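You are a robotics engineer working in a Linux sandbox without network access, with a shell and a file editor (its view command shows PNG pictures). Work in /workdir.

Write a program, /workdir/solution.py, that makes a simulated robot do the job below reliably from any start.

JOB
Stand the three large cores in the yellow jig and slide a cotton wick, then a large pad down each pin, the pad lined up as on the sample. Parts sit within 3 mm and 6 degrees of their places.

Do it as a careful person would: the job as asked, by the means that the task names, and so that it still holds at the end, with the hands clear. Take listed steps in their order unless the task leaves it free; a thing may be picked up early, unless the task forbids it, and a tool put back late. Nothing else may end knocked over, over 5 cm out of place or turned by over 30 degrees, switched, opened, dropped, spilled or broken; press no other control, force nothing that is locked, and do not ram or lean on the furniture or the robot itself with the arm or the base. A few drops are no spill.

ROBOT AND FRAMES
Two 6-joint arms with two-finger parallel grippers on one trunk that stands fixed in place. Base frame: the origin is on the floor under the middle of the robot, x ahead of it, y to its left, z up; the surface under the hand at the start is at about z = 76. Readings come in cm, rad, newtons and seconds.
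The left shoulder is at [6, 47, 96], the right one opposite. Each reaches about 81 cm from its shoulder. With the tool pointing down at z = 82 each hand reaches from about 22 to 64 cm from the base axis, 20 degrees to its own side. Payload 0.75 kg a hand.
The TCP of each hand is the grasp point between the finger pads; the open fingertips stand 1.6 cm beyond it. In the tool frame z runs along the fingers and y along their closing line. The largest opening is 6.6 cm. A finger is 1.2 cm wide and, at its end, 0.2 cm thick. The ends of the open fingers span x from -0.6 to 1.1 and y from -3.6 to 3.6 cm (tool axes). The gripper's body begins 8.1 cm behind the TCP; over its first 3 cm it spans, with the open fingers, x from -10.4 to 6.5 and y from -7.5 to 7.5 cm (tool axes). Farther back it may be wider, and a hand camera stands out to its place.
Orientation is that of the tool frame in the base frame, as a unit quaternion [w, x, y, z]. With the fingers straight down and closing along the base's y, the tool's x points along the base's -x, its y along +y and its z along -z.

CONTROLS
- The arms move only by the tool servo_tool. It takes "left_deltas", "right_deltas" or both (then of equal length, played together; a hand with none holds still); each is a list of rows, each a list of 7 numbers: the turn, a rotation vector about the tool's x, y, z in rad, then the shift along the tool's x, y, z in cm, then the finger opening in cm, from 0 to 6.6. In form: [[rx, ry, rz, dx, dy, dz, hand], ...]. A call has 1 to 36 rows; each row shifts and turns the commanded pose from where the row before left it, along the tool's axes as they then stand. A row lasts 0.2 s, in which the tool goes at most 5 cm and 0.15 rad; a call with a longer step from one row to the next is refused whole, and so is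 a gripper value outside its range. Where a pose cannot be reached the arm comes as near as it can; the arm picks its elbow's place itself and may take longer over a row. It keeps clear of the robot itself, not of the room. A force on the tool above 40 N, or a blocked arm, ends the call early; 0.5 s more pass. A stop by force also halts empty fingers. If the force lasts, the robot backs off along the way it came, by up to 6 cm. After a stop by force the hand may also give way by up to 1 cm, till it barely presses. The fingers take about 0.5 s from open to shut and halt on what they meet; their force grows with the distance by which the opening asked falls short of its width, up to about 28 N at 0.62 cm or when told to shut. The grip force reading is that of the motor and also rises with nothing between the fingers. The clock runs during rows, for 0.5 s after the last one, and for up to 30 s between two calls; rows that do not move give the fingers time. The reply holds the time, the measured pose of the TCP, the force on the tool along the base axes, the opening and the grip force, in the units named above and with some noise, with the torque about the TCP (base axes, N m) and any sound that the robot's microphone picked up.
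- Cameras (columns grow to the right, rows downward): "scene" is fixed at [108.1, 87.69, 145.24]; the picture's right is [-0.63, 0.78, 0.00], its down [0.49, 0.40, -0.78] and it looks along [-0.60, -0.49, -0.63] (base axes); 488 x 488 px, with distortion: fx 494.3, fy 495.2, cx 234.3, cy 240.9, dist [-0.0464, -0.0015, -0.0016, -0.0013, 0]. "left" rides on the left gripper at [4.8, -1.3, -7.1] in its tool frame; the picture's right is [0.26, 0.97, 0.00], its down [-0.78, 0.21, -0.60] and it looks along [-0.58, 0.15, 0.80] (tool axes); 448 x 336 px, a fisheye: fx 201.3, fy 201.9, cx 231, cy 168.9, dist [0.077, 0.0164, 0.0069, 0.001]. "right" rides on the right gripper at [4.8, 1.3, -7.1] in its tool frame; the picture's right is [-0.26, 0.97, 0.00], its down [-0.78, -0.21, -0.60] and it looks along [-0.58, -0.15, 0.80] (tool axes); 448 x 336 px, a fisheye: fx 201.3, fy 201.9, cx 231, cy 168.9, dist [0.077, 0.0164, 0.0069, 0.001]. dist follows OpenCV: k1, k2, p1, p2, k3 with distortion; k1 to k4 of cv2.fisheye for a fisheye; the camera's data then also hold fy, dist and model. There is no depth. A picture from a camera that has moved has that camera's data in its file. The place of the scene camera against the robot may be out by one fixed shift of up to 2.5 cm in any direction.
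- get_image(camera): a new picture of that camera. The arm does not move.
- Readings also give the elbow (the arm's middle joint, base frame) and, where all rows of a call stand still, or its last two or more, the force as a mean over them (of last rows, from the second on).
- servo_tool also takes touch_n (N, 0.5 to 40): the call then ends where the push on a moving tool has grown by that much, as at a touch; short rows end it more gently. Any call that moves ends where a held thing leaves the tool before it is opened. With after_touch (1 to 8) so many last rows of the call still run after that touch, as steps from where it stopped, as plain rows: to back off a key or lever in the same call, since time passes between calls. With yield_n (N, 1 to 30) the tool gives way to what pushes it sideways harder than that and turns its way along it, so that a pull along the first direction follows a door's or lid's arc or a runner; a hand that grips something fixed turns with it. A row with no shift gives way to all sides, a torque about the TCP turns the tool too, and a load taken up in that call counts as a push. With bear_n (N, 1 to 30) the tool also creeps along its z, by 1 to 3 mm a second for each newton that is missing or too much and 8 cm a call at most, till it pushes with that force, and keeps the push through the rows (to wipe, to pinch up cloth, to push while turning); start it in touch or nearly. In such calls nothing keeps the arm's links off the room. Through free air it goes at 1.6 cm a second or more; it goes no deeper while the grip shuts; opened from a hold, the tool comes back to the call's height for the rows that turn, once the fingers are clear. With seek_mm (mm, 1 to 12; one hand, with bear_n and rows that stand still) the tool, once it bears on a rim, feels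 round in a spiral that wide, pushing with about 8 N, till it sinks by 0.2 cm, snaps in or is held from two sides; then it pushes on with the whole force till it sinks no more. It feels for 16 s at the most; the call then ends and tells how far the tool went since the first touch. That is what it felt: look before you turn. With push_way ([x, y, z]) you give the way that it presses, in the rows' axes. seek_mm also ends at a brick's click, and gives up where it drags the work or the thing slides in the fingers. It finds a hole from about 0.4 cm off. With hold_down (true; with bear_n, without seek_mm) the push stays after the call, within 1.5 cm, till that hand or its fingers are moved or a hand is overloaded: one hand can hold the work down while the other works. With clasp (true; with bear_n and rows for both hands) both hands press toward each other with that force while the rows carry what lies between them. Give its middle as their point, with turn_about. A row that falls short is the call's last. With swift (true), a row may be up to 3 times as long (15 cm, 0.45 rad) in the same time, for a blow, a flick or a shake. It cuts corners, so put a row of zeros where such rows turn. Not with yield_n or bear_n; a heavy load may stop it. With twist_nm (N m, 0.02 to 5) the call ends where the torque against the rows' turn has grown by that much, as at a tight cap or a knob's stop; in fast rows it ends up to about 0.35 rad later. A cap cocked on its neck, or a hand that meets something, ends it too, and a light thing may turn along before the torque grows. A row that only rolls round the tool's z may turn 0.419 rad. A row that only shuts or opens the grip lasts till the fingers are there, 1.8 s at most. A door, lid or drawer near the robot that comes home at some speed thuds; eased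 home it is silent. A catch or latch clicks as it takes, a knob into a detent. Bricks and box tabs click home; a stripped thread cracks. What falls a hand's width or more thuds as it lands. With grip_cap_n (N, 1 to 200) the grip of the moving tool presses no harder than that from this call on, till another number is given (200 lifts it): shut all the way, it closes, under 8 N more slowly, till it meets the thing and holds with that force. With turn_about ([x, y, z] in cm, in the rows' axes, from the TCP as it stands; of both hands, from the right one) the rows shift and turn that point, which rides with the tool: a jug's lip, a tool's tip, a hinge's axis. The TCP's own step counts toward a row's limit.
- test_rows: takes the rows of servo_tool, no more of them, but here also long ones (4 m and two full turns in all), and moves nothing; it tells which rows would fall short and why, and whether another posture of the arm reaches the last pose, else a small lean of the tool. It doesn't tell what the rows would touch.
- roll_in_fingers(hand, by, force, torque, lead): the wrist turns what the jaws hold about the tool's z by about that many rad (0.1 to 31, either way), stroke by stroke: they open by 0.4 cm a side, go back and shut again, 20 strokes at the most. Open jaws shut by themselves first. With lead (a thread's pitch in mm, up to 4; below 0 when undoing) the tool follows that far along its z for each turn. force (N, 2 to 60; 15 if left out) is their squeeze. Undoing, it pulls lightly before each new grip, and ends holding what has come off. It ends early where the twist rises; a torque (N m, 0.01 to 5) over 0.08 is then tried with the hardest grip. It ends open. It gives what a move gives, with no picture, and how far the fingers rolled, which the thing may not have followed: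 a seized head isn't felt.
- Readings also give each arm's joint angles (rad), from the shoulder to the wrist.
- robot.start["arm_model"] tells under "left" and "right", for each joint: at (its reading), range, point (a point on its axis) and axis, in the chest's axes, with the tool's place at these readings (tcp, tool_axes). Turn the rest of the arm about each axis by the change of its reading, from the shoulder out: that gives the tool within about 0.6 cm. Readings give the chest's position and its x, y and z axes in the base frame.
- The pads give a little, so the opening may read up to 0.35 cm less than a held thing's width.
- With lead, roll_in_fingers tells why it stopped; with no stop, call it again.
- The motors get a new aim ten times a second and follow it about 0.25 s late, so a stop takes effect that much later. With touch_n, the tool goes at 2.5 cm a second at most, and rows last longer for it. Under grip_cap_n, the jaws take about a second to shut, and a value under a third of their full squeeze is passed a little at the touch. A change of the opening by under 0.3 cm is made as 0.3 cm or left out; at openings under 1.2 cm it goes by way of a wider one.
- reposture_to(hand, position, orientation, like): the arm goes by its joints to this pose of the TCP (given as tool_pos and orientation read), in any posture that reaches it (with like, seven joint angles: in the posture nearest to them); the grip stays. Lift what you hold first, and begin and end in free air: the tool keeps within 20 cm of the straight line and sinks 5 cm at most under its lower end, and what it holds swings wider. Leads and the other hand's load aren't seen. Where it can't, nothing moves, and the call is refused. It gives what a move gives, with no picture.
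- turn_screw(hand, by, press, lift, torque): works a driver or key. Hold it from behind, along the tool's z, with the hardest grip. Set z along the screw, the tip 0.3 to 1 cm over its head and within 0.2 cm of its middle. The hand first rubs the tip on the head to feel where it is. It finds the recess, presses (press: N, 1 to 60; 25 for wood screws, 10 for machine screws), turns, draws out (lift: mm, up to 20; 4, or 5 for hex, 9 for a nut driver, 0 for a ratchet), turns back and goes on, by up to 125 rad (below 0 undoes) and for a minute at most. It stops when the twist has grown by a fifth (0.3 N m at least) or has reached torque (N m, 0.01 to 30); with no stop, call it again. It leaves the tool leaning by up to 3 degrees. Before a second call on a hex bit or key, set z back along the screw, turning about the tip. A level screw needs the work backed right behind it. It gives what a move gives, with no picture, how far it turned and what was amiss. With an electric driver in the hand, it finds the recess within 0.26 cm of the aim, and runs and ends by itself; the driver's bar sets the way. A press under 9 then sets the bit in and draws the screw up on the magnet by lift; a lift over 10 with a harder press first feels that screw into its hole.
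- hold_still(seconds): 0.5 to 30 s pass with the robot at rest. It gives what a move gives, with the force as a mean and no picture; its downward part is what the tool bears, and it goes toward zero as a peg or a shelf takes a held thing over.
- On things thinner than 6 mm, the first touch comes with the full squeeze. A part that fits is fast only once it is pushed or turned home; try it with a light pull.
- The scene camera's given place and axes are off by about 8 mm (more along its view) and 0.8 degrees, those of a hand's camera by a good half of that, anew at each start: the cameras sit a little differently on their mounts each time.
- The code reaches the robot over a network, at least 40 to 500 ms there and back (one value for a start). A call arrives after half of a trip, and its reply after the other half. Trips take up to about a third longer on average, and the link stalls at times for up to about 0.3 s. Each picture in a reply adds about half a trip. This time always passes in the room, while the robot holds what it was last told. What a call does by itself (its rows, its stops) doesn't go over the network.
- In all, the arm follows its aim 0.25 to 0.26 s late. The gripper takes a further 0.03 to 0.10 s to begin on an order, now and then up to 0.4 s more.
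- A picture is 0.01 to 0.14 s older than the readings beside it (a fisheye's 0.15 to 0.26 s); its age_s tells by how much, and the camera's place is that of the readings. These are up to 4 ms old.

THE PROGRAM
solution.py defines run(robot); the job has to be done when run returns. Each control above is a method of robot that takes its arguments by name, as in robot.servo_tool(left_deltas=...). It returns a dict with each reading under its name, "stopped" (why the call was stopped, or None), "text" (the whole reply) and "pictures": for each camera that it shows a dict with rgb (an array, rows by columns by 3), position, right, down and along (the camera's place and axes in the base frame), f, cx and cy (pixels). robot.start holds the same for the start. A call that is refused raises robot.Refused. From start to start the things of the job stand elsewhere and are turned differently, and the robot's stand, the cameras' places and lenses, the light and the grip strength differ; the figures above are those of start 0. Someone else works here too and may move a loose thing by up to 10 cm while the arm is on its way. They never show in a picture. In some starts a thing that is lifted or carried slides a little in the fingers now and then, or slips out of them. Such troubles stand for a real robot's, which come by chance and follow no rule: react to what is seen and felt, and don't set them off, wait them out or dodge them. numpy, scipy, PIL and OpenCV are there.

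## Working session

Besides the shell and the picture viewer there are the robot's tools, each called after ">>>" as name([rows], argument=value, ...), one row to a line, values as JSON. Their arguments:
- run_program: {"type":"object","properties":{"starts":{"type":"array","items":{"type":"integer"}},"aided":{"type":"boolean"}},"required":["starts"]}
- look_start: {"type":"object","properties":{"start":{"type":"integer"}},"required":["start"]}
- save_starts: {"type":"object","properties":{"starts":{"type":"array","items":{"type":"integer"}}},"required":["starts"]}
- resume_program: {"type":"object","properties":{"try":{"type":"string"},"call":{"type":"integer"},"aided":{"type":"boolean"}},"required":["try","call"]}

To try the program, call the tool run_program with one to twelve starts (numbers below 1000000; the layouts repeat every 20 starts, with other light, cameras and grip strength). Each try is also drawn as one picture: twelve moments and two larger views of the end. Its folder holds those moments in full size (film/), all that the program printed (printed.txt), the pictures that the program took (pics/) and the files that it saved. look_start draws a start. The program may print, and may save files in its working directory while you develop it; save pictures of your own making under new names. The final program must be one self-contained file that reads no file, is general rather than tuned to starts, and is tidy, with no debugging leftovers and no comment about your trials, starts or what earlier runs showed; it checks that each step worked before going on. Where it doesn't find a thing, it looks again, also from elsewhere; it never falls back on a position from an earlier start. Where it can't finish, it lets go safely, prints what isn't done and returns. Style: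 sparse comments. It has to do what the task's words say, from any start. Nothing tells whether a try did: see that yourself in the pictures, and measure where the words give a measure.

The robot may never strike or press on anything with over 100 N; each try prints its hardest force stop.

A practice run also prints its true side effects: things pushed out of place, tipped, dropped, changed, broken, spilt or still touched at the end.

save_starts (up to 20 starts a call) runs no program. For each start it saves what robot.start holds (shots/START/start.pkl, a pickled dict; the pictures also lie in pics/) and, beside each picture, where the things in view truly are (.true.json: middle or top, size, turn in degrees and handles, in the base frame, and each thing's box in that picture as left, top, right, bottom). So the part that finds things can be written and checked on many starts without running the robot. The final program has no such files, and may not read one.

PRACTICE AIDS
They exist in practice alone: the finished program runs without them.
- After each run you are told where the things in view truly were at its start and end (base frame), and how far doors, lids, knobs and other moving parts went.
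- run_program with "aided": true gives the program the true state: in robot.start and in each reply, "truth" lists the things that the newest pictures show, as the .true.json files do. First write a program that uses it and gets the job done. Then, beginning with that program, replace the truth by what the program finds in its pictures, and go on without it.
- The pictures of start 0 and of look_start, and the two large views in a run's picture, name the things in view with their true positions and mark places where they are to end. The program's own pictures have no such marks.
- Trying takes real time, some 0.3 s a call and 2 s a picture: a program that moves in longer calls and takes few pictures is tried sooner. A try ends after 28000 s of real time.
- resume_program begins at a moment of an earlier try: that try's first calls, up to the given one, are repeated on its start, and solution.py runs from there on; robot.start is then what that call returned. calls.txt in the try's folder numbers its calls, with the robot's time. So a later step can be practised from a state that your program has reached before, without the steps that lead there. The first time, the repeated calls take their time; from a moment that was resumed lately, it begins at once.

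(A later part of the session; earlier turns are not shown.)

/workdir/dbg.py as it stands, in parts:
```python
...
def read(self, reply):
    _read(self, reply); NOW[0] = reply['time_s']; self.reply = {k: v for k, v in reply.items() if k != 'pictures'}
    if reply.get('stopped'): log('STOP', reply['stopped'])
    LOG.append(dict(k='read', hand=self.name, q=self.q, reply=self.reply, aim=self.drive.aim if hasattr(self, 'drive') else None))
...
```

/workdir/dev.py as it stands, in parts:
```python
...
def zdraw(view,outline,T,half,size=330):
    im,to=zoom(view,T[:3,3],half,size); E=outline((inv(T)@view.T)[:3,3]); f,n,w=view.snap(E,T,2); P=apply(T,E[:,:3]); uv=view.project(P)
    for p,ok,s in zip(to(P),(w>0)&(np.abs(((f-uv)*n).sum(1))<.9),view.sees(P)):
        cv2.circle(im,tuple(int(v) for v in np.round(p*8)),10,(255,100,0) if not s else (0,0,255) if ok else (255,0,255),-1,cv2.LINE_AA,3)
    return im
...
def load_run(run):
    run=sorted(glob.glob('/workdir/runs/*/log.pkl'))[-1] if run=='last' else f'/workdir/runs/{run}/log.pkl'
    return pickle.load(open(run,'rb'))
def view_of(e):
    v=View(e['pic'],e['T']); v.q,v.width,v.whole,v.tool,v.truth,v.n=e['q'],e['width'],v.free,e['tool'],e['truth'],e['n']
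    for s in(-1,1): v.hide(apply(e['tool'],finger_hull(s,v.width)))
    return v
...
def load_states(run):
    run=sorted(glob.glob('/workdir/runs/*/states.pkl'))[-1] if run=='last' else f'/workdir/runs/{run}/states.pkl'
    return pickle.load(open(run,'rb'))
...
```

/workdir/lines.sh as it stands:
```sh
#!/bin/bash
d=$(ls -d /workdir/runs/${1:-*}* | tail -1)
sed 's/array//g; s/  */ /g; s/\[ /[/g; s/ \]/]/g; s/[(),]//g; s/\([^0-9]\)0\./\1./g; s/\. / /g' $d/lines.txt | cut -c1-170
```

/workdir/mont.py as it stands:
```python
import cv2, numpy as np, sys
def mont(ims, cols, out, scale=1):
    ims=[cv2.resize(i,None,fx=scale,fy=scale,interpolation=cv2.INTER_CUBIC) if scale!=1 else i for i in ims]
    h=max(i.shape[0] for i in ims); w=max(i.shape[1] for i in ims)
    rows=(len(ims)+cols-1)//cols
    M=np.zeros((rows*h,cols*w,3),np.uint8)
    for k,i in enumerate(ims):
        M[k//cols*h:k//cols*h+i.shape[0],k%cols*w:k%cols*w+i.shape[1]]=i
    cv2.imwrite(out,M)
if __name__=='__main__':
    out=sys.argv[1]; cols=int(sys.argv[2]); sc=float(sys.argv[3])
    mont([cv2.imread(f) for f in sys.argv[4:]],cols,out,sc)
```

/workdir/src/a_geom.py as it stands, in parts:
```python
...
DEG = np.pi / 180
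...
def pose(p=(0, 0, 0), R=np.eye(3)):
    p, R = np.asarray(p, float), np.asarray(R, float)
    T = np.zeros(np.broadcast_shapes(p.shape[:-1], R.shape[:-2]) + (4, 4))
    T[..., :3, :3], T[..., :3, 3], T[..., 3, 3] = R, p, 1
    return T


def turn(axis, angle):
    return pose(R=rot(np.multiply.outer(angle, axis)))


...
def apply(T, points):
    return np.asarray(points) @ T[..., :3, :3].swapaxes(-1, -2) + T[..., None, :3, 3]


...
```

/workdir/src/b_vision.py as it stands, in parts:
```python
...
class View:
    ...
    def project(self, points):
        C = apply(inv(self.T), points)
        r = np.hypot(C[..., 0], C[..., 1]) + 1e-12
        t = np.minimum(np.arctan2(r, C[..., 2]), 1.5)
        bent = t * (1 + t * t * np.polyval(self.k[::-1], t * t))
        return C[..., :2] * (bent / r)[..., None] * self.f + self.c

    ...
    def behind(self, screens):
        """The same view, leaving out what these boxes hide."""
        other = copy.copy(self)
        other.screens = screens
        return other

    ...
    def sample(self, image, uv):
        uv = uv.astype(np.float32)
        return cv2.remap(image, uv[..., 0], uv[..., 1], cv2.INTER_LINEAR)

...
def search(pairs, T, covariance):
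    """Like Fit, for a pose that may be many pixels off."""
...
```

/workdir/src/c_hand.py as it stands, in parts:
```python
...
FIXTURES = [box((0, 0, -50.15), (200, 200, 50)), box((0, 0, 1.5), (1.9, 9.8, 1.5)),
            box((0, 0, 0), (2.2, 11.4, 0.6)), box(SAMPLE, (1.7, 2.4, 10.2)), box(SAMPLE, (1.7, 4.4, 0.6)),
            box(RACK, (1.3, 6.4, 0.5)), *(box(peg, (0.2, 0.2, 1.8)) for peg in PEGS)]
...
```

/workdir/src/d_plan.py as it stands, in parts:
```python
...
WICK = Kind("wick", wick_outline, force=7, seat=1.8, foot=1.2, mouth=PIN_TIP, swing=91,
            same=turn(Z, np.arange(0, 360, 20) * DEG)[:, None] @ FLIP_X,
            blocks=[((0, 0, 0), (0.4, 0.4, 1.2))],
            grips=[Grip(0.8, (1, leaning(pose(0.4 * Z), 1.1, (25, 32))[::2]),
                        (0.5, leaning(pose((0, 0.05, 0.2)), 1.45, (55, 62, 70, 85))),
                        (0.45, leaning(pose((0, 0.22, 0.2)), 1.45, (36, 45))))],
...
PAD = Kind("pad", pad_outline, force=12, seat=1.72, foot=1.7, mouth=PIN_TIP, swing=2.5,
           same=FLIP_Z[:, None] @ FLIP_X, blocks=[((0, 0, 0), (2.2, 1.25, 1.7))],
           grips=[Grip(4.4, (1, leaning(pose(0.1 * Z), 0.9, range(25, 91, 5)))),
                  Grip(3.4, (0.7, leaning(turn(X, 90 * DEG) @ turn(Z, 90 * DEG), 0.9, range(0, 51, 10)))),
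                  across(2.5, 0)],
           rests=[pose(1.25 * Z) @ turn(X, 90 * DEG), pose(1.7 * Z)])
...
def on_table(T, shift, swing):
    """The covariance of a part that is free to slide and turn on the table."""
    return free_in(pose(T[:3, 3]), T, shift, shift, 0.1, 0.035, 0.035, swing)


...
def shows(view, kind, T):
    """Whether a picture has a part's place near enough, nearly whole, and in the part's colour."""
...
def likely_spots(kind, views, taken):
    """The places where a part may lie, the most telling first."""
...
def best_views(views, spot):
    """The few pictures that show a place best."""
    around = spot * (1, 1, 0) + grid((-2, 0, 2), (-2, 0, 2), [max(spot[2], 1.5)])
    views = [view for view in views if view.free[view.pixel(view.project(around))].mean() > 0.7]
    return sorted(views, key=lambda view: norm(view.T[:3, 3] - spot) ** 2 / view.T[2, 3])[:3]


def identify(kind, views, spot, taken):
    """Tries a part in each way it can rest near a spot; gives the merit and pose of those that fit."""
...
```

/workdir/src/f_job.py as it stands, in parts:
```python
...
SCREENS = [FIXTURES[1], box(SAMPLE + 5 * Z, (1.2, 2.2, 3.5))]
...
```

```bash
cd /workdir; export OMP_NUM_THREADS=1; for r in 9 15; do ./lines.sh 019_start$r | grep -E "MOVE|TROUBLE|DROPPED| grip |sightings|INSPECT|^[0-9]+ (core|pad|wick) \[" | cut -c1-110; echo; done
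```

```text
28 sightings 6
67 sightings 6
67 core [.96 [-7.6 19.1] [-.03 -.01 -.04] 85 86 0 .96 [-.1 28.6] [  -.06 .06] 85 86 0 .95 [-10.9 4.1] [-.02   
67 pad [.96 [1.3 -16.7] [.07 .01 -.07] 90 88 1 .95 [-7.9 -16.2] [.02 -.04 -.12] 90 90 -1 .94 [-11.2 -23.3] [-.
67 MOVE core left [-.1 28.6] 4.4 65d 6.6 
100 grip 4.34 27.5 [1.5 -.7 .]
109 DROPPED core
109 TROUBLE the core has left the fingers
125 core [.81 [3.2 31.3] [-.14 .03 .08] 85 85 0]
125 MOVE core left [-10.9 4.1] 3.8 80d [-13 6.] 
158 grip 3.6 26.8 [-1 .9 -.3]
175 MOVE core left [-12.9 6.] 4.4 60d 6.6 
188 grip 4.32 26.9 [-1.4 3.8 .]
215 MOVE core left [-7.6 19.1] 4.4 100d [-16 6.] 
231 grip 4.34 27.3 [-.8 .1 -.3]
238 TROUBLE the left arm stopped in row 8 left hand: the held thing left the tool; the commanded pose is now t
254 core [.92 [-8.7 14.5] [-.11 -  -.06] 85 85 0]
254 MOVE core left [-8.7 14.5] 4.4 90d [-16 6.] 
269 grip 4.34 27.1 [-2.1 1.4 .2]
272 TROUBLE the left arm stopped in row 7 left hand: the held thing left the tool; the commanded pose is now t
288 core [.98 [-8.3 14.2] [-.12 .04 .01] 85 86 0]
288 MOVE core left [-8.3 14.2] 4.4 90d [-13 6.] 
304 grip 4.34 27.0 [-2 2.3 -.3]
319 MOVE core left [-12.9 6.] 4.4 50t .0 
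338 grip 4.34 26.8 [-1.5 2.8 .3]
372 MOVE core left [3.2 31.4] 4.4 90d [-16 6.] 
393 grip 4.34 26.6 [-2.3 1.1 .]
411 MOVE core right [-15.9 5.8] 4.4 55d -6.6 
430 grip 4.34 27.0 [-3.7 -7.8 -.7]
553 TROUBLE the core does not go in
570 MOVE core right [-16 -2.8] 4.4 55d -6.6 
582 grip 4.34 27.3 [2.1 2.5 .1]
612 MOVE wick left [-10.5 -8.1] .8 25d .0 
635 grip .72 7.3 [1.5 -3.4 -.2]
644 DROPPED wick
644 TROUBLE the wick has left the fingers
668 wick [.77 [-10.5 -.9] [-.02 -  -.] 0 0 -54]
668 MOVE wick left [-10.5 -4.5] .8 25d .0 
702 grip .74 8.8 [-1.2 1.5 .8]
739 MOVE wick left [-10.5 -.9] .8 25d 6.6 
745 TROUBLE a wick is not where it was
763 wick [.79 [-8.2 -9.4] [.05 .02 -.03] 0 0 -80]
763 MOVE wick left [-10.5 -.9] .8 25d 6.6 
798 grip .67 19.0 [1.9 -2.5 .]
827 MOVE wick right [-8.2 -9.4] .8 25d -6.6 
847 grip .7 16.2 [3.3 3.1 .4]
856 DROPPED wick
856 TROUBLE the wick has left the fingers
873 wick []
922 wick []
1015 wick [.77 [-6.3 -11.7] [.01 .02 -.03] 0 0 40]
1015 MOVE wick right [-6.3 -11.7] .8 32d -6.6 
1049 grip .7 14.8 [-.6 .1 .3]
1087 MOVE pad right [-11.2 -23.3] 4.4 40t -6.6 
1106 grip 3.34 .1 [.3 -1.1 -.7]
1117 DROPPED pad
1117 TROUBLE the pad has left the fingers
1134 pad [.87 [-9.6 -20.5] [.05 -.05 -.01] 90 88 -1]
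1134 MOVE pad right [1.3 -16.7] 4.4 120t -6.6 
1151 grip 3.41 3.3 [-2.5 -5 .4]
1187 MOVE pad right [-.1 -6.6] 2.5 20t -6.6 ADJUST
1201 grip 2.14 25.2 [7.4 6.7 .9]
1210 MOVE pad right [-7.9 -16.2] 4.4 100d [-16 -6.] 
1229 grip 3.31 3.5 [-3.3 -3.9 .2]
1246 MOVE pad left [-15.9 -5.9] 4.4 65t 6.6 
1271 grip 3.31 .1 [.7 -.3 -1.7]
1275 TROUBLE the left arm stopped in row 3 left hand: the held thing left the tool; the commanded pose is now 
1298 pad [.97 [-15.8 -6.2] [.01 .01 -.14] 90 88 0]
1298 MOVE pad left [-15.8 -6.2] 4.4 115d 6.6 
1321 grip 3.41 5.7 [1.9 -7.1 .3]
1381 MOVE pad right [-9.6 -20.5] 4.4 50t .0 
1405 grip 3.46 5.5 [1.9 1 -.5]
1414 DROPPED pad
1414 TROUBLE the pad has left the fingers
1430 pad [.93 [-8 -21.] [.06 -.05 -.07] 90 90 0]
1430 MOVE pad right [-8 -21.] 4.4 50t .0 
1444 grip 3.38 3.6 [6.7 2.4 .1]
1474 MOVE pad left [ .1] 2.5 30d .0 ADJUST
1499 grip 2.16 1.1 [4.3 -2 -1.8]
1520 INSPECT [.14 .16 .65 1.39]
1523 INSPECT [.11 .19 .66 .91]
1526 INSPECT [.19 .13 1.46 .88]

32 sightings 6
73 sightings 6
73 core [.97 [-9.6 9.6] [.01 -  -.02] 85 86 0 .84 [-7.6 18.6] [-.06 -.03 -.06] 85 85 0 .82 [-11.9 26.3] [.07 .
73 pad [.97 [-16.3 -12.3] [-.03 -.04 -.2] 90 89 0 .9 [7.1 -15.9] [    .02] 90 90 0 .87 [1.5 -19.5] [-.03 -.06 
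73 MOVE core left [-11.9 26.3] 4.4 60d 6.6 
125 grip 4.34 27.6 [-.1 -.1 .1]
133 DROPPED core
133 TROUBLE the core has left the fingers
150 core [.97 [-10.7 26.7] [.02 .04 -.02] 85 86 0]
150 MOVE core left [-10.7 26.7] 4.4 65d 6.6 
164 grip 4.3 26.8 [-3 .9 .]
193 MOVE core left [-9.6 9.5] 4.4 95d [-10 9.] 
210 grip 4.34 27.2 [1.3 -1.9 -.1]
227 MOVE core left [-10 8.9] 4.4 40t .0 
247 grip 4.3 27.1 [-1.4 2.2 .3]
278 MOVE core left [-7.6 18.5] 4.4 100d [-10 18.] 
297 grip 4.34 26.8 [-1.1 .4 -.1]
314 MOVE core left [-9.8 17.9] 4.4 50t -6.6 
333 grip 4.34 26.8 [.1 -.4 -.7]
367 MOVE wick left [-10.5 -8.1] .8 25d .0 
387 grip .7 14.5 [3.5 -3.5 .3]
396 DROPPED wick
396 TROUBLE the wick has left the fingers
420 wick [.83 [-8.1 -6.2] [-.08   -.05] 0 1 6]
420 MOVE wick left [-10.5 -4.5] .8 25d .0 
453 grip .7 20.4 [6.9 -6.3 -.2]
480 MOVE wick left [-10.5 -.9] .8 25d 6.6 
494 grip .73 14.4 [.7 -.2 -.2]
504 DROPPED wick
504 TROUBLE the wick has left the fingers
527 wick [.85 [-7  1.7] [.01 .01 -.04] 0 1 66]
527 MOVE wick left [-8.1 -6.2] .8 25d 6.6 
562 grip .7 18.4 [ -.6 -.3]
591 MOVE wick left [-7 1.7] .8 32d -6.6 
608 grip .7 17.7 [-1.7 3 .6]
638 MOVE pad left [-16.3 -12.3] 4.4 60t .0 
654 grip 3.29 3.1 [-1.8 1.7 -.6]
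663 DROPPED pad
663 TROUBLE the pad has left the fingers
688 pad [.93 [-14.6 -12.1] [-.07 -.08 -.09] 90 90 -1]
688 MOVE pad right [-14.6 -12.1] 4.4 105d [-16 -9.] 
708 grip 3.36 5.9 [-1.4 -2.2 .4]
727 MOVE pad left [-15.9 -8.8] 4.4 130d .0 
748 grip 3.33 1.0 [-.3 .3 -.4]
782 MOVE pad left [- -.] 2.5 30t .0 ADJUST
806 grip 2.2 4.2 [.4 -.8 1.1]
812 MOVE pad right [1.4 -19.5] 4.4 130d [-16 -12.] 
840 grip 3.29 3.3 [3 4.8 -.9]
860 MOVE pad left [-15.7 -11.7] 4.4 65d 6.6 
883 grip 3.39 2.8 [3.5 -5.7 .]
892 DROPPED pad
892 TROUBLE the pad has left the fingers
917 pad []
960 pad []
1094 pad []
1094 MOVE pad right [7.2 -15.9] 3.4 90t [-16 -9.] 
1129 grip 2.62 4.1 [1 1 .5]
1175 pad [.78 [-12.5 -17.9] [-.05 -.03 -.07] 180 1 0]
1175 MOVE pad left [-16.1 -8.6] 4.4 110t 6.6 
1205 grip 3.39 5.7 [1.2 -1.4 -.5]
1256 MOVE pad right [-12.5 -17.9] 2.5 0d [-13 -15.] 
1284 grip 1.93 3.7 [.9 .7 .]
1302 MOVE pad left [-13 -14.9] 4.4 55d -6.6 
1325 grip 3.29 .4 [-1.5 2.5 -1.9]
1328 TROUBLE the pad has left the fingers
1353 pad [.79 [-12.6 -15.4] [-.05 -.04 -.06] 180 0 -1]
1353 MOVE pad right [-12.6 -15.4] 2.5 0d [-13 -15.] 
1384 grip 1.93 2.4 [3.4 4.9 -.1]
1399 MOVE pad left [-12.9 -14.9] 4.4 55d -6.6 
1424 grip 3.36 3.2 [1.7 -1.1 .3]
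1469 MOVE pad right [ -6.6] 2.5 50t -6.6 ADJUST
1489 grip 2.17 3.5 [1.9 .4 .4]
1500 INSPECT [.22 .12 .4 .8]
1504 INSPECT [.12 .15 1.01 2.47]
1508 INSPECT [.15 .07 2.14 1.52]
```

```bash
cd /workdir; export OMP_NUM_THREADS=1; ./lines.sh 019_start9 | awk '$1>=411 && $1<612' | grep -v -E "settle|vantage|spot" | cut -c1-120 | head -90
```

```text
411 locate core [64] sup .96 n 56 moved [.15 -.17 .03 -.3 -.2 -.3] true [-.05 .07 .02] 85 85 0
411 CHECKPOINT 183 cpu 83
411 MOVE core right [-15.9 5.8] 4.4 55d -6.6 
422 locate core [65] sup .95 n 75 moved [-.11 .06 .01 .6 .3 .2] true [.06 .02 .] 85 85 0
422 locate pad [65] sup 1.00 n 48 moved [-.09 -.02 .02 -.3 -.4 .6] true [.06 -.04 -.15] 90 89 -1
425 locate core [65 66] sup .96 n 150 moved [-.11 .05 .03 .4 .4 .1] true [.06 .02 -.01] 85 85 0
428 locate core [65 66 67] sup .94 n 225 moved [.01 -.02 .03 -.1 .2 .1] true [.05 .04 -.04] 85 85 0
430 grip 4.34 27.0 [-3.7 -7.8 -.7]
433 track 68 sup .88 n 59 4.34 26.9
433 in hand [.12 -.02 .77] [.02 -.02 -.01 1.4 -.5 2.1] [-.05 .06 -.06] 85 84 0
440 track 69 sup .86 n 58 4.32 26.6
440 in hand [.12 -.02 .77] [.03 -.02 -.01 1.4 -.3 2.3] [-.03 .06 .01] 1 1 -5
443 track 70 sup .91 n 58 4.32 26.5
443 in hand [.14 - .74] [.05 - -.04 1.2 -.1 2.5] [.04 -.05 .01] 0 1 -5
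443 station sup .94 n 205 [-.11 .01 -.04 -.1 .1 -.]
449 track 71 sup .93 n 58 4.32 26.0
449 in hand [.15 .01 .72] [.06 .01 -.06 1.2 .1 2.6] [.04 .01 -.01] 0 1 -5
449 over [.02 .09 .31 .2 .6 -.4]
452 dipped [.25 .14 -.17 .2 -.8 -.1] [1.4 3.4 3.2]
457 track 72 sup .76 n 58 4.32 26.2
457 in hand [.15 .01 .72] [.05 .01 -.06 .8 .6 2.4] [.06 .02 -.04] 3 1 -5
460 track 73 sup .86 n 58 4.32 25.8
460 in hand [.09 -.01 .81] [- -.01 .03 2.6 2 3.4] [-.08 -.06 -.07] 2 1 -3
460 station sup .94 n 201 [-.08 .01 -.05 -.1 .1 .1]
466 track 74 sup .81 n 52 4.32 25.5
466 in hand [.12 .01 .77] [.02 .01 -.01 1.2 3 3.] [  -.04 .01] 1 1 -5
472 track 75 sup .79 n 58 4.27 25.1
472 in hand [.13 .02 .77] [.03 .02 -.01 1.2 3 3.] [.03 -.03 -.02] 1 0 -9
472 over [.04 .12 .42 - .2 .5]
475 dipped [.23 .21 -.11  -.9 .4] [-3.1 -5.5 5.4]
480 track 76 sup .86 n 58 4.27 25.6
480 in hand [.12 .02 .75] [.02 .02 -.03 1.9 4.6 2.9] [.04 -.06 -.01] 3 2 -9
483 track 77 sup .81 n 58 4.27 25.5
483 in hand [.12 .03 .75] [.03 .03 -.03 2.8 4.8 3.3] [.09 -.03 -.04] 1 0 -7
483 station sup .92 n 197 [-.09 .02 -.05 -.2 .1 .]
489 track 78 sup .81 n 52 4.27 25.6
489 in hand [.09 .01 .82] [-.01 .01 .04 1.3 4.7 2.2] [-.01 -.01 .07] 1 0 -9
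494 track 79 sup .90 n 58 4.27 25.4
494 in hand [.09 .03 .83] [-.01 .03 .05 1.6 5 2.7] [.03 -.04 -.01] 2 1 -9
494 over [.11 .09 .41 .9 .7 .1]
497 dipped [.3 .19 -.09 - -.8 .2] [-1.3 .5 4.7]
502 track 80 sup .83 n 58 4.27 25.7
502 in hand [.08 .03 .76] [-.02 .03 -.02 1.3 5.5 2.6] [.05 .01 -.02] 3 1 -9
505 track 81 sup .76 n 55 4.27 25.4
505 in hand [.05 .04 .7] [-.05 .04 -.09 3.3 3.8 3.9] [.08 -.02 -.15] 3 2 -7
505 station sup .92 n 192 [-.08 - -.06  .1 .1]
510 track 82 sup .73 n 52 4.27 25.3
510 in hand [.07 -.01 .78] [-.03 -.01  -1 3.3 .] [.07 -.02 -.01] 5 1 -13
516 track 83 sup .69 n 58 4.27 25.3
516 slid sup .69 n 55 [-.06 .11 - 1.4 3.1 -.9]
516 in hand [.07 - .76] [-.02 - -.02 -.8 3.5 .3] [.03 .01 .01] 5 1 -12
516 over [-.16 .06 .4 .8 .1 .5]
519 dipped [.31 .49 .04 1 -1.1 .1] [-1.3 -2.3 4.7]
524 track 84 sup .59 n 58 4.27 25.5
524 slid sup .80 n 44 [.17 .02 -.16 .7 6.8 1.1]
524 in hand [.24 .02 .6] [.17 .02 -.16 .7 6.8 1.1] [.3  -.01 .04] 4 7 -11
527 track 85 sup .95 n 44 4.27 25.8
527 in hand [.24 .02 .6] [.17 .02 -.17 .9 6.8 1.2] [.2  -.03 .08] 2 0 -11
527 station sup .93 n 162 [-.07 .02 -.05 -.2 .2 .1]
533 track 86 sup .91 n 44 4.27 25.5
533 in hand [.26 .02 .57] [.18 .02 -.19 1.3 7 1.3] [.32 -.01 .06] 2 1 -11
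533 over [.21 -.02 .35 -.1 .5 -.4]
536 dipped [.47 .19 -.11 .1 -1 .2] [1 4.1 3.2]
540 track 87 sup .98 n 44 4.27 25.6
540 in hand [.26 .02 .57] [.19 .02 -.2 1.8 7.3 1.5] [.33 .04 .05] 2 0 -10
543 track 88 sup .93 n 44 4.27 25.6
543 in hand [.27 .02 .55] [.2 .02 -.21 1.7 7.4 1.4] [.33   .1] 3 0 -9
543 station sup .89 n 168 [-.01 -.02 -.09 - .1 .1]
548 track 89 sup .98 n 44 4.27 25.3
548 in hand [.27 .02 .56] [.2 .02 -.21 1.9 7.3 1.5] [.35 -.02 .13] 3 0 -10
548 over [-.14 .05 .51  - -.3]
551 dipped [.29 .25 -.09 .2 -1 -.] [3.6 6.7 2.2]
553 TROUBLE the core does not go in
562 track 90 sup .93 n 44 4.27 25.5
562 in hand [.26 .02 .58] [.19 .03 -.18 2.1 7.3 1.7] [-.06 .05 -.34] 83 84 -1
570 locate core [91] sup .93 n 75 moved [-.03 .23 -.01 1.8 -.1 -.2] true [.03 .07 .06] 85 87 0
570 CHECKPOINT 272 cpu 96
570 MOVE core right [-16 -2.8] 4.4 55d -6.6 
574 locate core [92] sup 1.00 n 75 moved [.01 -.04 .02 -1 .2 .1] true [.02 .11 .04] 85 86 0
576 locate core [92 93] sup .97 n 150 moved [.02 -.05 .04 -1.4 .2 .] true [.01 .12 .02] 85 85 0
580 locate core [92 93 94] sup .96 n 225 moved [-.01 -.01 .02 -.5 .2 .1] true [.02 .13 -.] 85 85 0
582 grip 4.34 27.3 [2.1 2.5 .1]
585 track 95 sup .97 n 59 4.34 26.8
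585 in hand [.05 -.02 .8] [-.01 -.02 - 1.3 - 1.8] [.07 .04 -.08] 86 85 0
592 track 96 sup .85 n 59 4.34 26.8
592 in hand [.05 -.03 .8] [-.01 -.03 - .7 .1 1.4] [-.07 .07 .02] 1 0 1
595 track 97 sup .88 n 59 4.34 26.5
595 in hand [.05 -.03 .79] [-.01 -.03 -.02 .8 .3 1.4] [-.02 -.03 -.02] 0 1 0
595 station sup .94 n 200 [-.08 - -.04 .1 .1 .1]
603 track 98 sup .90 n 59 4.34 27.1
```

```bash
cd /workdir; export OMP_NUM_THREADS=1; cat > t6.py <<'E'
exec(open('dev.py').read())
run='019_start9'; A=load_run(run); S=load_states(run); O=S[min(S)]['origin']; L=[e for e in A if e['k']=='pic']
N={tuple(e['views']):e for e in A if e['k']=='note'}
ims=[]
for n in (67,68,71,79,83,96):
    v=view_of(L[n]); e=[x for k,x in N.items() if k[-1]==n and x['kind']=='core'][0]
    ims.append(zdraw(v,core_outline,e['T'],3.6,480)); print(n,[(t['centre'],t['yaw'],t.get('tilt')) for t in v.truth if 'large core' in t['name'] and norm(np.array(t['centre'])-O-e['T'][:3,3])<1], (inv(e['T'])@v.T)[:3,3])
mont(ims,3,'o.png')
E
python3 t6.py
```

```text
67 [([32.6, 8.9, 77.3], 0.0, 85)] [-0.781 -9.718  1.   ]
68 [([32.5, 8.9, 80.9], -1.0, 85)] [-0.453 -9.719  1.09 ]
71 [([48.5, -3.5, 83.9], 85.0, 0)] [-0.42  -9.669  0.972]
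79 [([48.6, -3.6, 84.0], 81.0, 2)] [-0.309 -9.838  0.154]
83 [([48.3, -3.6, 84.0], 79.0, 5)] [-0.912 -9.752  0.358]
96 [([45.4, -6.5, 84.9], 91.0, 1)] [-0.628 -9.772  1.025]
```

View /workdir/o.png

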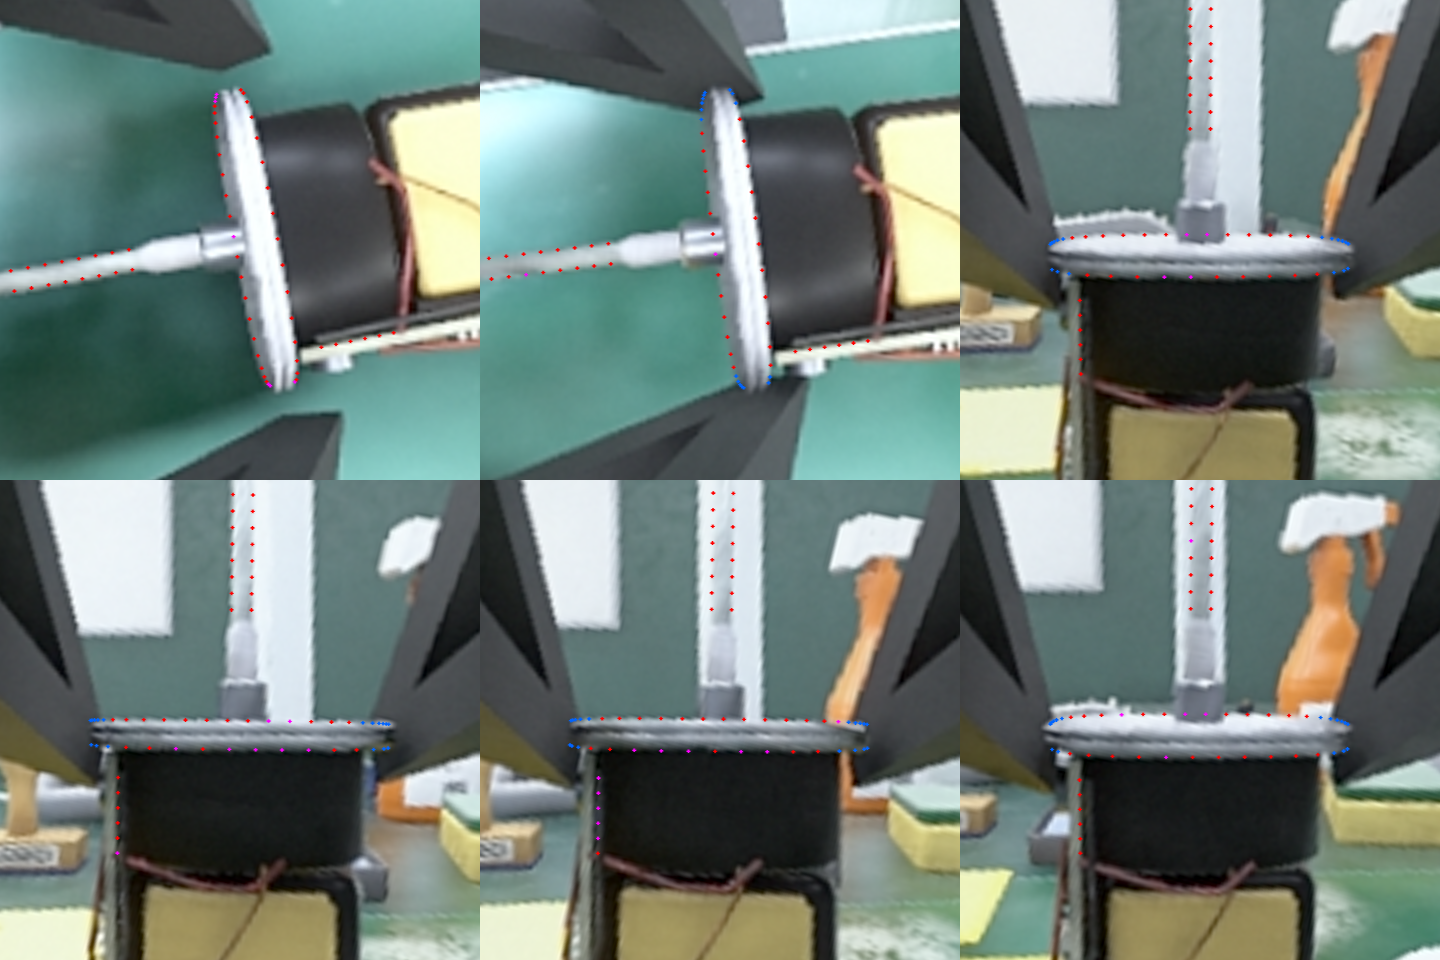

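```bash
cd /workdir; export OMP_NUM_THREADS=1; cat > t9.py <<'E'
exec(open('dev.py').read())
rows=[]
for d in sorted(glob.glob('runs/01[789]*')+glob.glob('runs/02*')):
    run=os.path.basename(d)
    try: A=load_run(run); S=load_states(run); O=S[min(S)]['origin']
    except: continue
    if O is None: continue
    L=[e for e in A if e['k']=='pic']; table=None; state=0
    for e in A:
        if e['k']!='note' or e['kind']!='core': continue
        p=L[e['views'][-1]]
        if 'ratio' not in e:
            if len(e['views'])==3 and e['views'][2]-e['views'][0]==2 and abs(e['T'][2,2])<.5: table=e['T']; tool=p['tool']; state=1; held=[]
            continue
        if not state: continue
        held.append(p['n'])
        if e['T'][2,2]>.95:
            t=min([t for t in p['truth'] if t['name']=='large core'],key=lambda t:norm(np.array(t['centre'])-O-e['T'][:3,3]))
            yaw=lambda T:np.degrees(np.arctan2(T[1,0],T[0,0])); w=lambda a:(a+90)%180-90
            r0=np.degrees(np.arcsin(table[2,0]/table[2,1]))
            flat=table@turn(Z,-r0*DEG); prior=p['tool']@inv(tool)@table; phys=p['tool']@inv(tool)@flat
            eye=(inv(e['T'])@p['T'])[:3,3]
            rows.append([w(t['yaw']-yaw(e['T'])),w(t['yaw']-yaw(prior)),w(t['yaw']-yaw(phys)),r0,eye[1],eye[2],p['width']])
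            print(run[4:],p['n'],p['hand'][0],'fit %5.1f prior %5.1f phys %5.1f | table roll %4.1f eye y %5.1f z %5.1f w %.2f'%tuple(rows[-1])); state=0
R=np.array(rows); print(np.sqrt((R[:,:3]**2).mean(0)))
E
python3 t9.py
```

```text
start0 16 l fit   0.5 prior   0.9 phys   0.8 | table roll -0.0 eye y   8.3 z  -2.4 w 4.34
start0 29 r fit  -0.8 prior  -0.3 phys  -0.2 | table roll  0.1 eye y   2.9 z   8.2 w 4.34
start0 48 r fit   0.9 prior  -0.6 phys  -1.4 | table roll -0.8 eye y   9.0 z   0.2 w 4.34
start1 21 l fit  -0.0 prior  11.3 phys  12.0 | table roll  0.7 eye y   0.6 z   8.6 w 4.29
start1 74 r fit  -0.1 prior  -1.2 phys  -0.3 | table roll  0.9 eye y  -9.8 z   2.1 w 4.35
start1 87 r fit   0.9 prior   0.2 phys  -0.0 | table roll -0.3 eye y   9.8 z   2.1 w 4.35
start2 21 r fit  -1.0 prior   0.8 phys   1.3 | table roll  0.5 eye y   2.7 z   8.0 w 4.36
start2 34 r fit  -0.1 prior   1.2 phys   0.6 | table roll -0.5 eye y   8.6 z   0.3 w 4.36
start2 47 r fit   1.2 prior   0.4 phys  -0.2 | table roll -0.6 eye y   8.7 z   0.4 w 4.36
start4 24 l fit  -0.0 prior  -0.1 phys  -0.3 | table roll -0.1 eye y   9.6 z  -0.2 w 4.34
start4 47 r fit  -1.4 prior  -9.2 phys -10.0 | table roll -0.8 eye y   3.3 z   8.7 w 4.31
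start4 66 r fit   0.1 prior  -1.6 phys  -2.6 | table roll -0.9 eye y   3.9 z   8.2 w 4.34
start5 16 l fit  -0.5 prior   1.2 phys   0.9 | table roll -0.3 eye y   9.4 z   1.4 w 4.35
start5 24 l fit   4.2 prior   7.9 phys   8.1 | table roll  0.2 eye y   4.6 z   8.2 w 4.30
start5 47 l fit  -0.4 prior  -0.3 phys   0.3 | table roll  0.6 eye y   2.9 z   9.0 w 4.35
start6 21 r fit   0.0 prior  -1.0 phys  -0.9 | table roll  0.1 eye y   3.0 z   8.2 w 4.34
start6 34 r fit   0.5 prior   1.5 phys   1.4 | table roll -0.0 eye y   9.0 z   0.6 w 4.34
start6 47 l fit  -0.0 prior   1.1 phys   1.0 | table roll -0.1 eye y   3.0 z   8.7 w 4.34
start11 16 l fit   0.6 prior  -1.2 phys  -1.0 | table roll  0.2 eye y   9.3 z   0.1 w 4.35
start11 24 l fit   1.0 prior   2.4 phys   2.5 | table roll  0.0 eye y   3.4 z   8.6 w 4.35
start11 37 r fit  -0.2 prior   1.3 phys  -0.4 | table roll -1.7 eye y   2.0 z   9.6 w 4.35
start13 20 l fit   1.1 prior   1.2 phys   0.7 | table roll -0.5 eye y   2.5 z   8.2 w 4.34
start13 38 l fit  -0.5 prior -11.3 phys -11.3 | table roll  0.0 eye y   8.2 z   1.9 w 4.30
start13 51 l fit  -0.3 prior  -0.0 phys   0.4 | table roll  0.4 eye y   1.9 z   8.5 w 4.34
start17 20 l fit   0.5 prior   1.0 phys   0.3 | table roll -0.7 eye y   8.5 z  -2.5 w 4.35
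start17 37 r fit  -0.0 prior   1.0 phys  -0.0 | table roll -1.0 eye y   3.0 z   7.8 w 4.35
start17 50 l fit   0.6 prior   1.7 phys   0.8 | table roll -0.9 eye y   8.7 z   2.1 w 4.35
start7 16 l fit  -0.7 prior   0.5 phys   0.6 | table roll  0.1 eye y   3.0 z   9.1 w 4.35
start7 29 r fit  -0.7 prior  -1.8 phys  -1.6 | table roll  0.3 eye y   2.0 z   9.2 w 4.35
start7 42 r fit  -0.6 prior   1.0 phys   0.1 | table roll -0.9 eye y   2.9 z   8.8 w 4.35
start9 16 l fit   1.4 prior  -1.6 phys  -1.2 | table roll  0.4 eye y   9.0 z  -0.7 w 4.34
start9 29 r fit   0.2 prior   1.1 phys   0.5 | table roll -0.6 eye y   9.5 z   1.1 w 4.34
start9 46 l fit  -0.3 prior   0.6 phys   1.5 | table roll  0.8 eye y   1.7 z   8.8 w 4.34
start15 24 l fit  -0.2 prior   1.2 phys   1.5 | table roll  0.3 eye y   8.6 z  -0.9 w 4.30
start15 37 l fit   0.7 prior   2.2 phys   1.4 | table roll -0.8 eye y   1.6 z   8.1 w 4.30
start15 50 l fit   0.2 prior   2.0 phys   1.2 | table roll -0.8 eye y   3.0 z   7.9 w 4.34
start9 29 l fit   0.9 prior   9.1 phys   8.2 | table roll -0.9 eye y   9.3 z   0.2 w 4.30
start9 56 l fit  -0.7 prior   1.0 phys   0.4 | table roll -0.5 eye y   3.4 z   8.3 w 4.34
start9 69 r fit  -4.7 prior  -7.2 phys  -7.6 | table roll -0.4 eye y  -9.7 z   1.0 w 4.32
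start9 96 r fit   0.5 prior  -0.9 phys  -1.2 | table roll -0.3 eye y  -9.8 z   1.0 w 4.34
[1.187 3.827 3.875]
```

```bash
cd /workdir; export OMP_NUM_THREADS=1; cat > t6.py <<'E'
exec(open('dev.py').read())
G={1:[],-1:[]}
for d in sorted(glob.glob('runs/01[789]*')):
    run=os.path.basename(d)
    try: A=load_run(run)
    except: continue
    L=[e for e in A if e['k']=='pic']
    for e in A:
        if e['k']=='note' and e['kind']=='core' and 'ratio' not in e and len(e['views'])==3 and e['views'][2]-e['views'][0]==2 and abs(e['T'][2,2])<.5:
            eye=(inv(e['T'])@e['Ts'][1])[:3,3]; s=int(np.sign(eye[1]))
            G[s].append((run,e['views'],e['T'],eye))
print({k:len(v) for k,v in G.items()}); pickle.dump(G,open('G.pkl','wb')); ims=[]
for s in (1,-1):
    for run,views,T,eye in sorted(G[s],key=lambda g:-abs(g[3][1])/norm(g[3]))[:4]:
        v=view_of([e for e in load_run(run) if e['k']=='pic'][views[1]]); print(s,run,views,eye.round(1))
        xs=np.arange(-2.5,2.5,1/80); zs=np.arange(.2,-5,-1/80); P=np.stack(np.broadcast_arrays(xs[None],s*.83,zs[:,None]),-1)
        im=np.ascontiguousarray(v.sample(v.rgb,v.project(apply(T,P.reshape(-1,3))).reshape(len(zs),len(xs),2))[...,::-1].clip(0,255).astype(np.uint8))
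        for x in (-2,-1,0,1,2):
            for z in (0,-1,-2,-3,-4): cv2.circle(im,(int((x+2.5)*80),int((.2-z)*80)),2,(0,0,255),-1)
        ims.append(im)
mont(ims,4,'o.png')
E
python3 t6.py
```

```text
{1: 68, -1: 6}
1 019_start15 [20, 21, 22] [-0.9 11.5  0.4]
1 018_start9 [12, 13, 14] [-1.5 12.   0.4]
1 019_start9 [12, 13, 14] [-1.6 11.9  0.5]
1 017_start4 [38, 39, 40] [-1.5 12.3 -0.9]
-1 019_start9 [65, 66, 67] [ -0.8 -11.9   2.8]
-1 019_start9 [92, 93, 94] [ -0.8 -12.    2.9]
-1 017_start1 [70, 71, 72] [ -1.5 -11.9   4. ]
-1 019_start9 [60, 61, 62] [  1.6 -11.2  -4.4]
```

View /workdir/o.png

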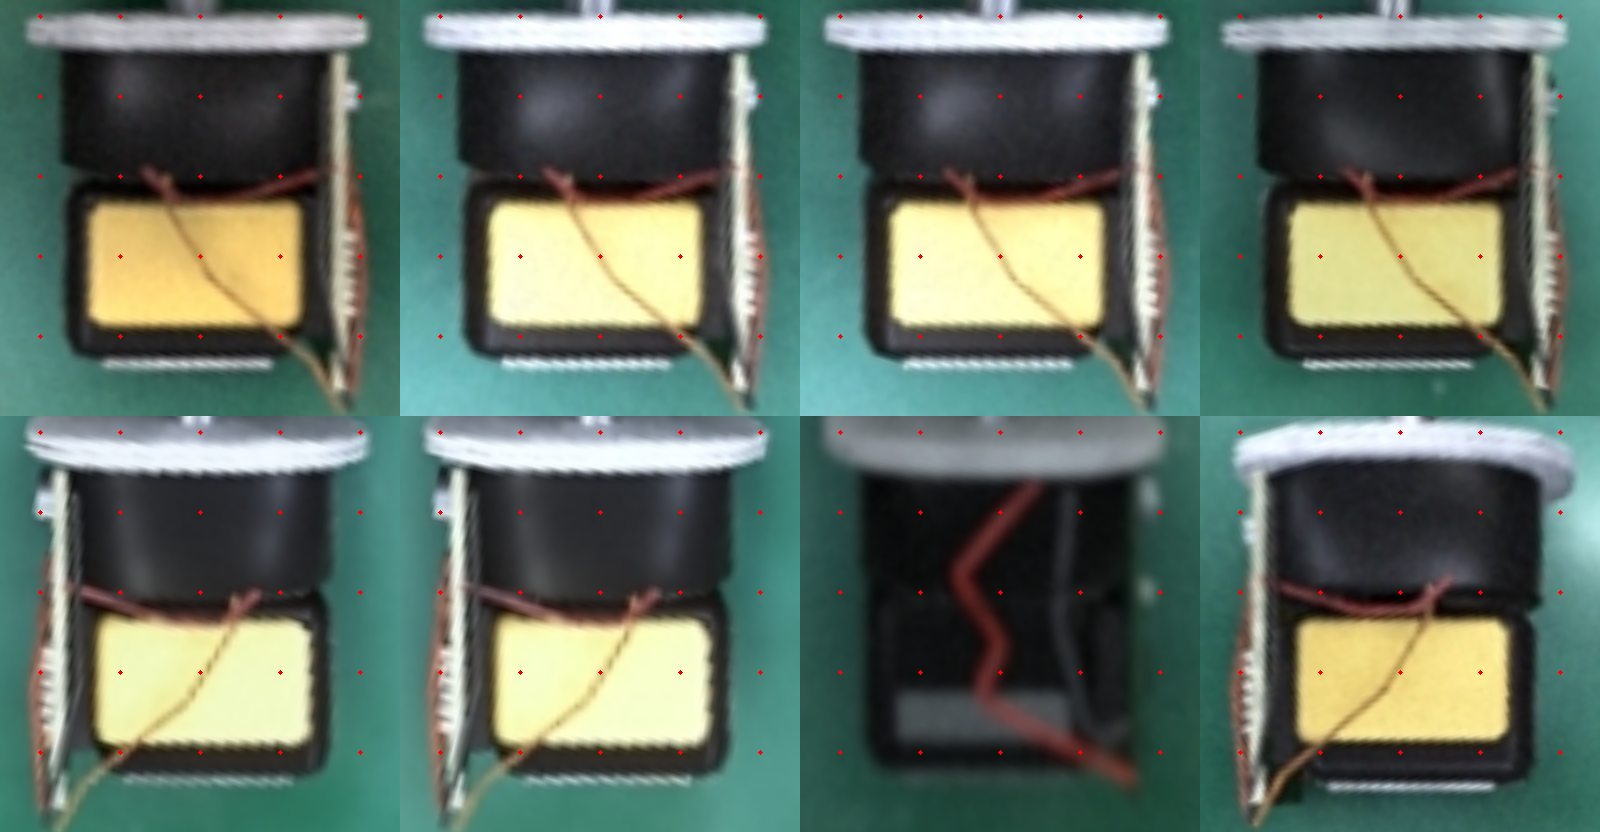

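```bash
cd /workdir; export OMP_NUM_THREADS=1; cat > t6.py <<'E'
exec(open('dev.py').read())
run='019_start9'; A=load_run(run); S=load_states(run); O=S[min(S)]['origin']
for e in A:
    if e['k']=='read' and any(a<e['reply']['time_s']<b for a,b in((227,240),(265,274),(300,312),(1266,1278))):
        r=e['reply']; h=e['hand']; P=np.array(r[h+'_tool_pos'])-O; print(r['time_s'],h,np.round(P,1),r[h+'_gripper_width'],r[h+'_finger_force'],r[h+'_force'],(r['stopped'] or '')[:20],[(np.round(np.array(t['centre'])-O,1).tolist(),t.get('tilt')) for t in r.get('truth') or [] if 'large' in t['name'] and norm(np.array(t['centre'])-O-P)<7])
E
python3 t6.py; ./lines.sh 019_start9 | awk '($1>=224 && $1<240)||($1>262&&$1<273)||($1>300&&$1<312)' | grep -v -E "vantage|spot" | cut -c1-120
```

```text
229.3 left [-7.8 19.3  2.4] 5.71 0.0 [-1.3, 0.6, -0.5]  [([-7.6, 19.1, 1.3], 85)]
231.2 left [-7.8 19.3  2.5] 4.34 27.3 [-0.8, 0.1, -0.3]  [([-7.7, 19.0, 1.4], 85)]
234.1 left [-8.  19.4  5.7] 4.34 26.9 [-0.5, 1.5, -2.9]  [([-7.9, 19.2, 4.6], 86)]
236.9 left [-11.5  12.8   5.2] 0.0 20.0 [0.9, -1.0, 0.3] stopped in row 8 (le [([-8.8, 14.5, 1.3], 85)]
238.1 left [-11.5  12.8   5.2] 0.0 20.5 [0.6, -0.7, -0.1]  [([-8.8, 14.5, 1.3], 85)]
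239.8 left [-11.5  12.8   5.2] 5.69 0.0 [0.4, -0.6, -0.7]  [([-8.8, 14.5, 1.3], 85)]
266.7 left [-8.8 14.5  2.4] 5.69 0.0 [-1.5, 1.3, -2.7]  [([-8.8, 14.5, 1.3], 85)]
268.6 left [-8.8 14.5  2.4] 4.34 27.1 [-2.1, 1.4, 0.2]  [([-8.9, 14.5, 1.3], 85)]
271.0 left [-8.7 14.4  5.5] 0.0 21.0 [0.4, -0.2, -0.5] stopped in row 7 (le [([-8.4, 14.2, 1.3], 85)]
272.3 left [-8.7 14.4  5.5] 0.0 21.0 [0.5, 0.0, -0.7]  [([-8.4, 14.2, 1.3], 85)]
273.9 left [-8.7 14.4  5.5] 5.69 0.1 [0.2, 0.4, -0.3]  [([-8.4, 14.2, 1.3], 85)]
301.6 left [-8.4 14.2  2.3] 5.69 0.1 [1.4, -1.5, 0.4]  [([-8.4, 14.2, 1.3], 85)]
303.5 left [-8.4 14.2  2.4] 4.34 27.0 [-2.0, 2.3, -0.3]  [([-8.4, 14.3, 1.3], 85)]
306.4 left [-8.5 14.2  5.7] 4.34 26.9 [5.1, -4.7, -2.6]  [([-8.4, 14.2, 4.7], 86)]
311.2 left [-13.1   6.    4.7] 4.34 26.4 [2.9, -3.3, -1.2]  [([-13.0, 6.1, 3.6], 86)]
1266.9 left [-16.2  -5.4   2.1] 5.78 0.0 [-1.2, 2.0, -1.3]  [([-15.9, -5.9, 1.2], 90)]
1268.3 left [-16.2  -5.4   2.2] 5.78 0.1 [-2.4, 6.9, -1.9]  [([-15.9, -5.9, 1.2], 90)]
1271.4 left [-16.2  -5.5   2.2] 3.31 0.1 [0.7, -0.3, -1.7] stopped in row 3 (le [([-15.9, -5.8, 1.2], 90)]
1273.0 left [-16.1  -5.6   3.6] 3.36 1.5 [1.1, -2.0, 0.0] stopped in row 3 (le [([-15.9, -6.1, 1.3], 90)]
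1274.8 left [-16.1  -5.6   3.6] 3.31 0.3 [1.0, -2.0, -0.9]  [([-15.8, -6.1, 1.2], 90)]
1276.2 left [-16.2  -5.5   3.6] 5.74 0.1 [-2.7, 6.6, 0.3]  [([-15.8, -6.2, 1.2], 90)]
226 locate core [33 34] sup .97 n 186 moved [.03 .02 .03 -.6 .2 -.1] true [-.06 -.03 -.07] 85 86 0
229 settle [.07 -.07 .05 .01 - -.]
229 locate core [33 34 35] sup .98 n 276 moved [.04 - -.02 -.2 -.1 .] true [-.1  -.03 -.05] 85 86 0
231 grip 4.34 27.3 [-.8 .1 -.3]
237 STOP stopped in row 8 left hand: the held thing left the tool; the commanded pose is now the measured one
238 TROUBLE the left arm stopped in row 8 left hand: the held thing left the tool; the commanded pose is now the measure
264 locate core [40 41] sup .97 n 187 moved [-.01 -.02 -.02 -.4 .3 .1] true [-.1  .02 -.05] 85 85 0
267 settle [.02 -.01  - - .01]
267 locate core [40 41 42] sup .92 n 278 moved [.01 .01 .03 .2 .1 -.] true [-.11   -.08] 85 86 0
269 grip 4.34 27.1 [-2.1 1.4 .2]
271 STOP stopped in row 7 left hand: the held thing left the tool; the commanded pose is now the measured one
272 TROUBLE the left arm stopped in row 7 left hand: the held thing left the tool; the commanded pose is now the measure
302 settle [- .07 .02   .]
302 locate core [47 48 49] sup .85 n 279 moved [.01  .03 -.1 .2 .1] true [-.14 .05 -.05] 85 86 0
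304 grip 4.34 27.0 [-2 2.3 -.3]
311 track 50 sup .96 n 80 4.34 26.4
311 in hand [.05 - .91] [.01 - - -.1 .1 -.5] [-.05 .04 -.05] 86 85 0
```

```bash
cd /workdir; export OMP_NUM_THREADS=1; cat > t10.py <<'E'
exec(open('dev.py').read())
def probe(run,kind,P,spans):
    A=load_run(run); L=[e for e in A if e['k']=='pic']; P=np.array(P)
    for a,b in spans:
        vs=[view_of(e).behind(SCREENS) for e in L if a<e['t']<=b+.6]
        spots=list(likely_spots(kind,vs,FIXTURES[1:])); d=[norm((s-P)[:2]) for s in spots]; k=int(np.argmin(d)); near=best_views(vs,spots[k])
        print(run,kind.name,len(vs),'views; nearest spot #%d at %.1f'%(k,d[k]),[(v.n,round(norm(v.T[:3,3]-P))) for v in near])
        near=best_views(vs,P*(1,1,0))
        if near:
            T=pose(P)@(kind.rests[-1] if P[2]>1.1 else kind.rests[0])@pose(-kind.rests[-1][2,3]*Z)
            f=max((search([(v,kind.outline) for v in near],T@turn(Z,y),on_table(T,.2,.2)) for y in (0,.5,1,1.5,2,2.6)),key=lambda f:f.support)
            print('   at truth: sup %.2f'%f.support,[shows(v,kind,f.T) for v in near],[(v.n,round(norm(v.T[:3,3]-P))) for v in near], 'identify',[(round(float(m),2),T[:3,3].round(1).tolist()) for m,T in identify(kind,vs,spots[k],FIXTURES[1:])])
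            for v in near: ims.append(zdraw(v,kind.outline,f.T,3.5,240))
ims=[]
probe('019_start9',WICK,(-6.3,-11.7,1.2),[(857,873),(874,922),(923,1015)])
probe('019_start15',PAD,(-12.5,-17.9,1.7),[(893,917),(918,960),(961,1094)])
mont(ims,6,'o.png')
E
python3 t10.py
```

```text
019_start9 wick 4 views; nearest spot #24 at 4.7 [(134, 16), (136, 18), (135, 20)]
   at truth: sup 0.97 [np.True_, np.True_, np.True_] [(134, 16), (135, 20), (133, 21)] identify []
019_start9 wick 8 views; nearest spot #15 at 0.3 [(138, 25), (137, 26), (140, 26)]
   at truth: sup 0.99 [np.True_, np.False_, np.False_] [(138, 25), (137, 26), (140, 26)] identify []
019_start9 wick 19 views; nearest spot #5 at 0.1 [(151, 14), (145, 18), (148, 21)]
   at truth: sup 0.91 [np.True_, np.True_, np.True_] [(151, 14), (145, 18), (148, 21)] identify [(0.78, [-6.3, -11.7, 1.2])]
019_start15 pad 4 views; nearest spot #0 at 4.5 [(132, 15), (130, 17), (129, 19)]
   at truth: sup 0.25 [np.False_, np.True_] [(131, 16), (129, 19)] identify []
019_start15 pad 8 views; nearest spot #0 at 4.5 [(134, 22), (136, 24), (133, 26)]
   at truth: sup 0.21 [np.False_, np.False_] [(134, 22), (133, 26)] identify []
019_start15 pad 23 views; nearest spot #10 at 1.6 [(160, 13), (157, 14), (158, 15)]
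   at truth: sup 0.35 [np.True_, np.True_, np.False_] [(160, 13), (157, 14), (156, 18)] identify []
```

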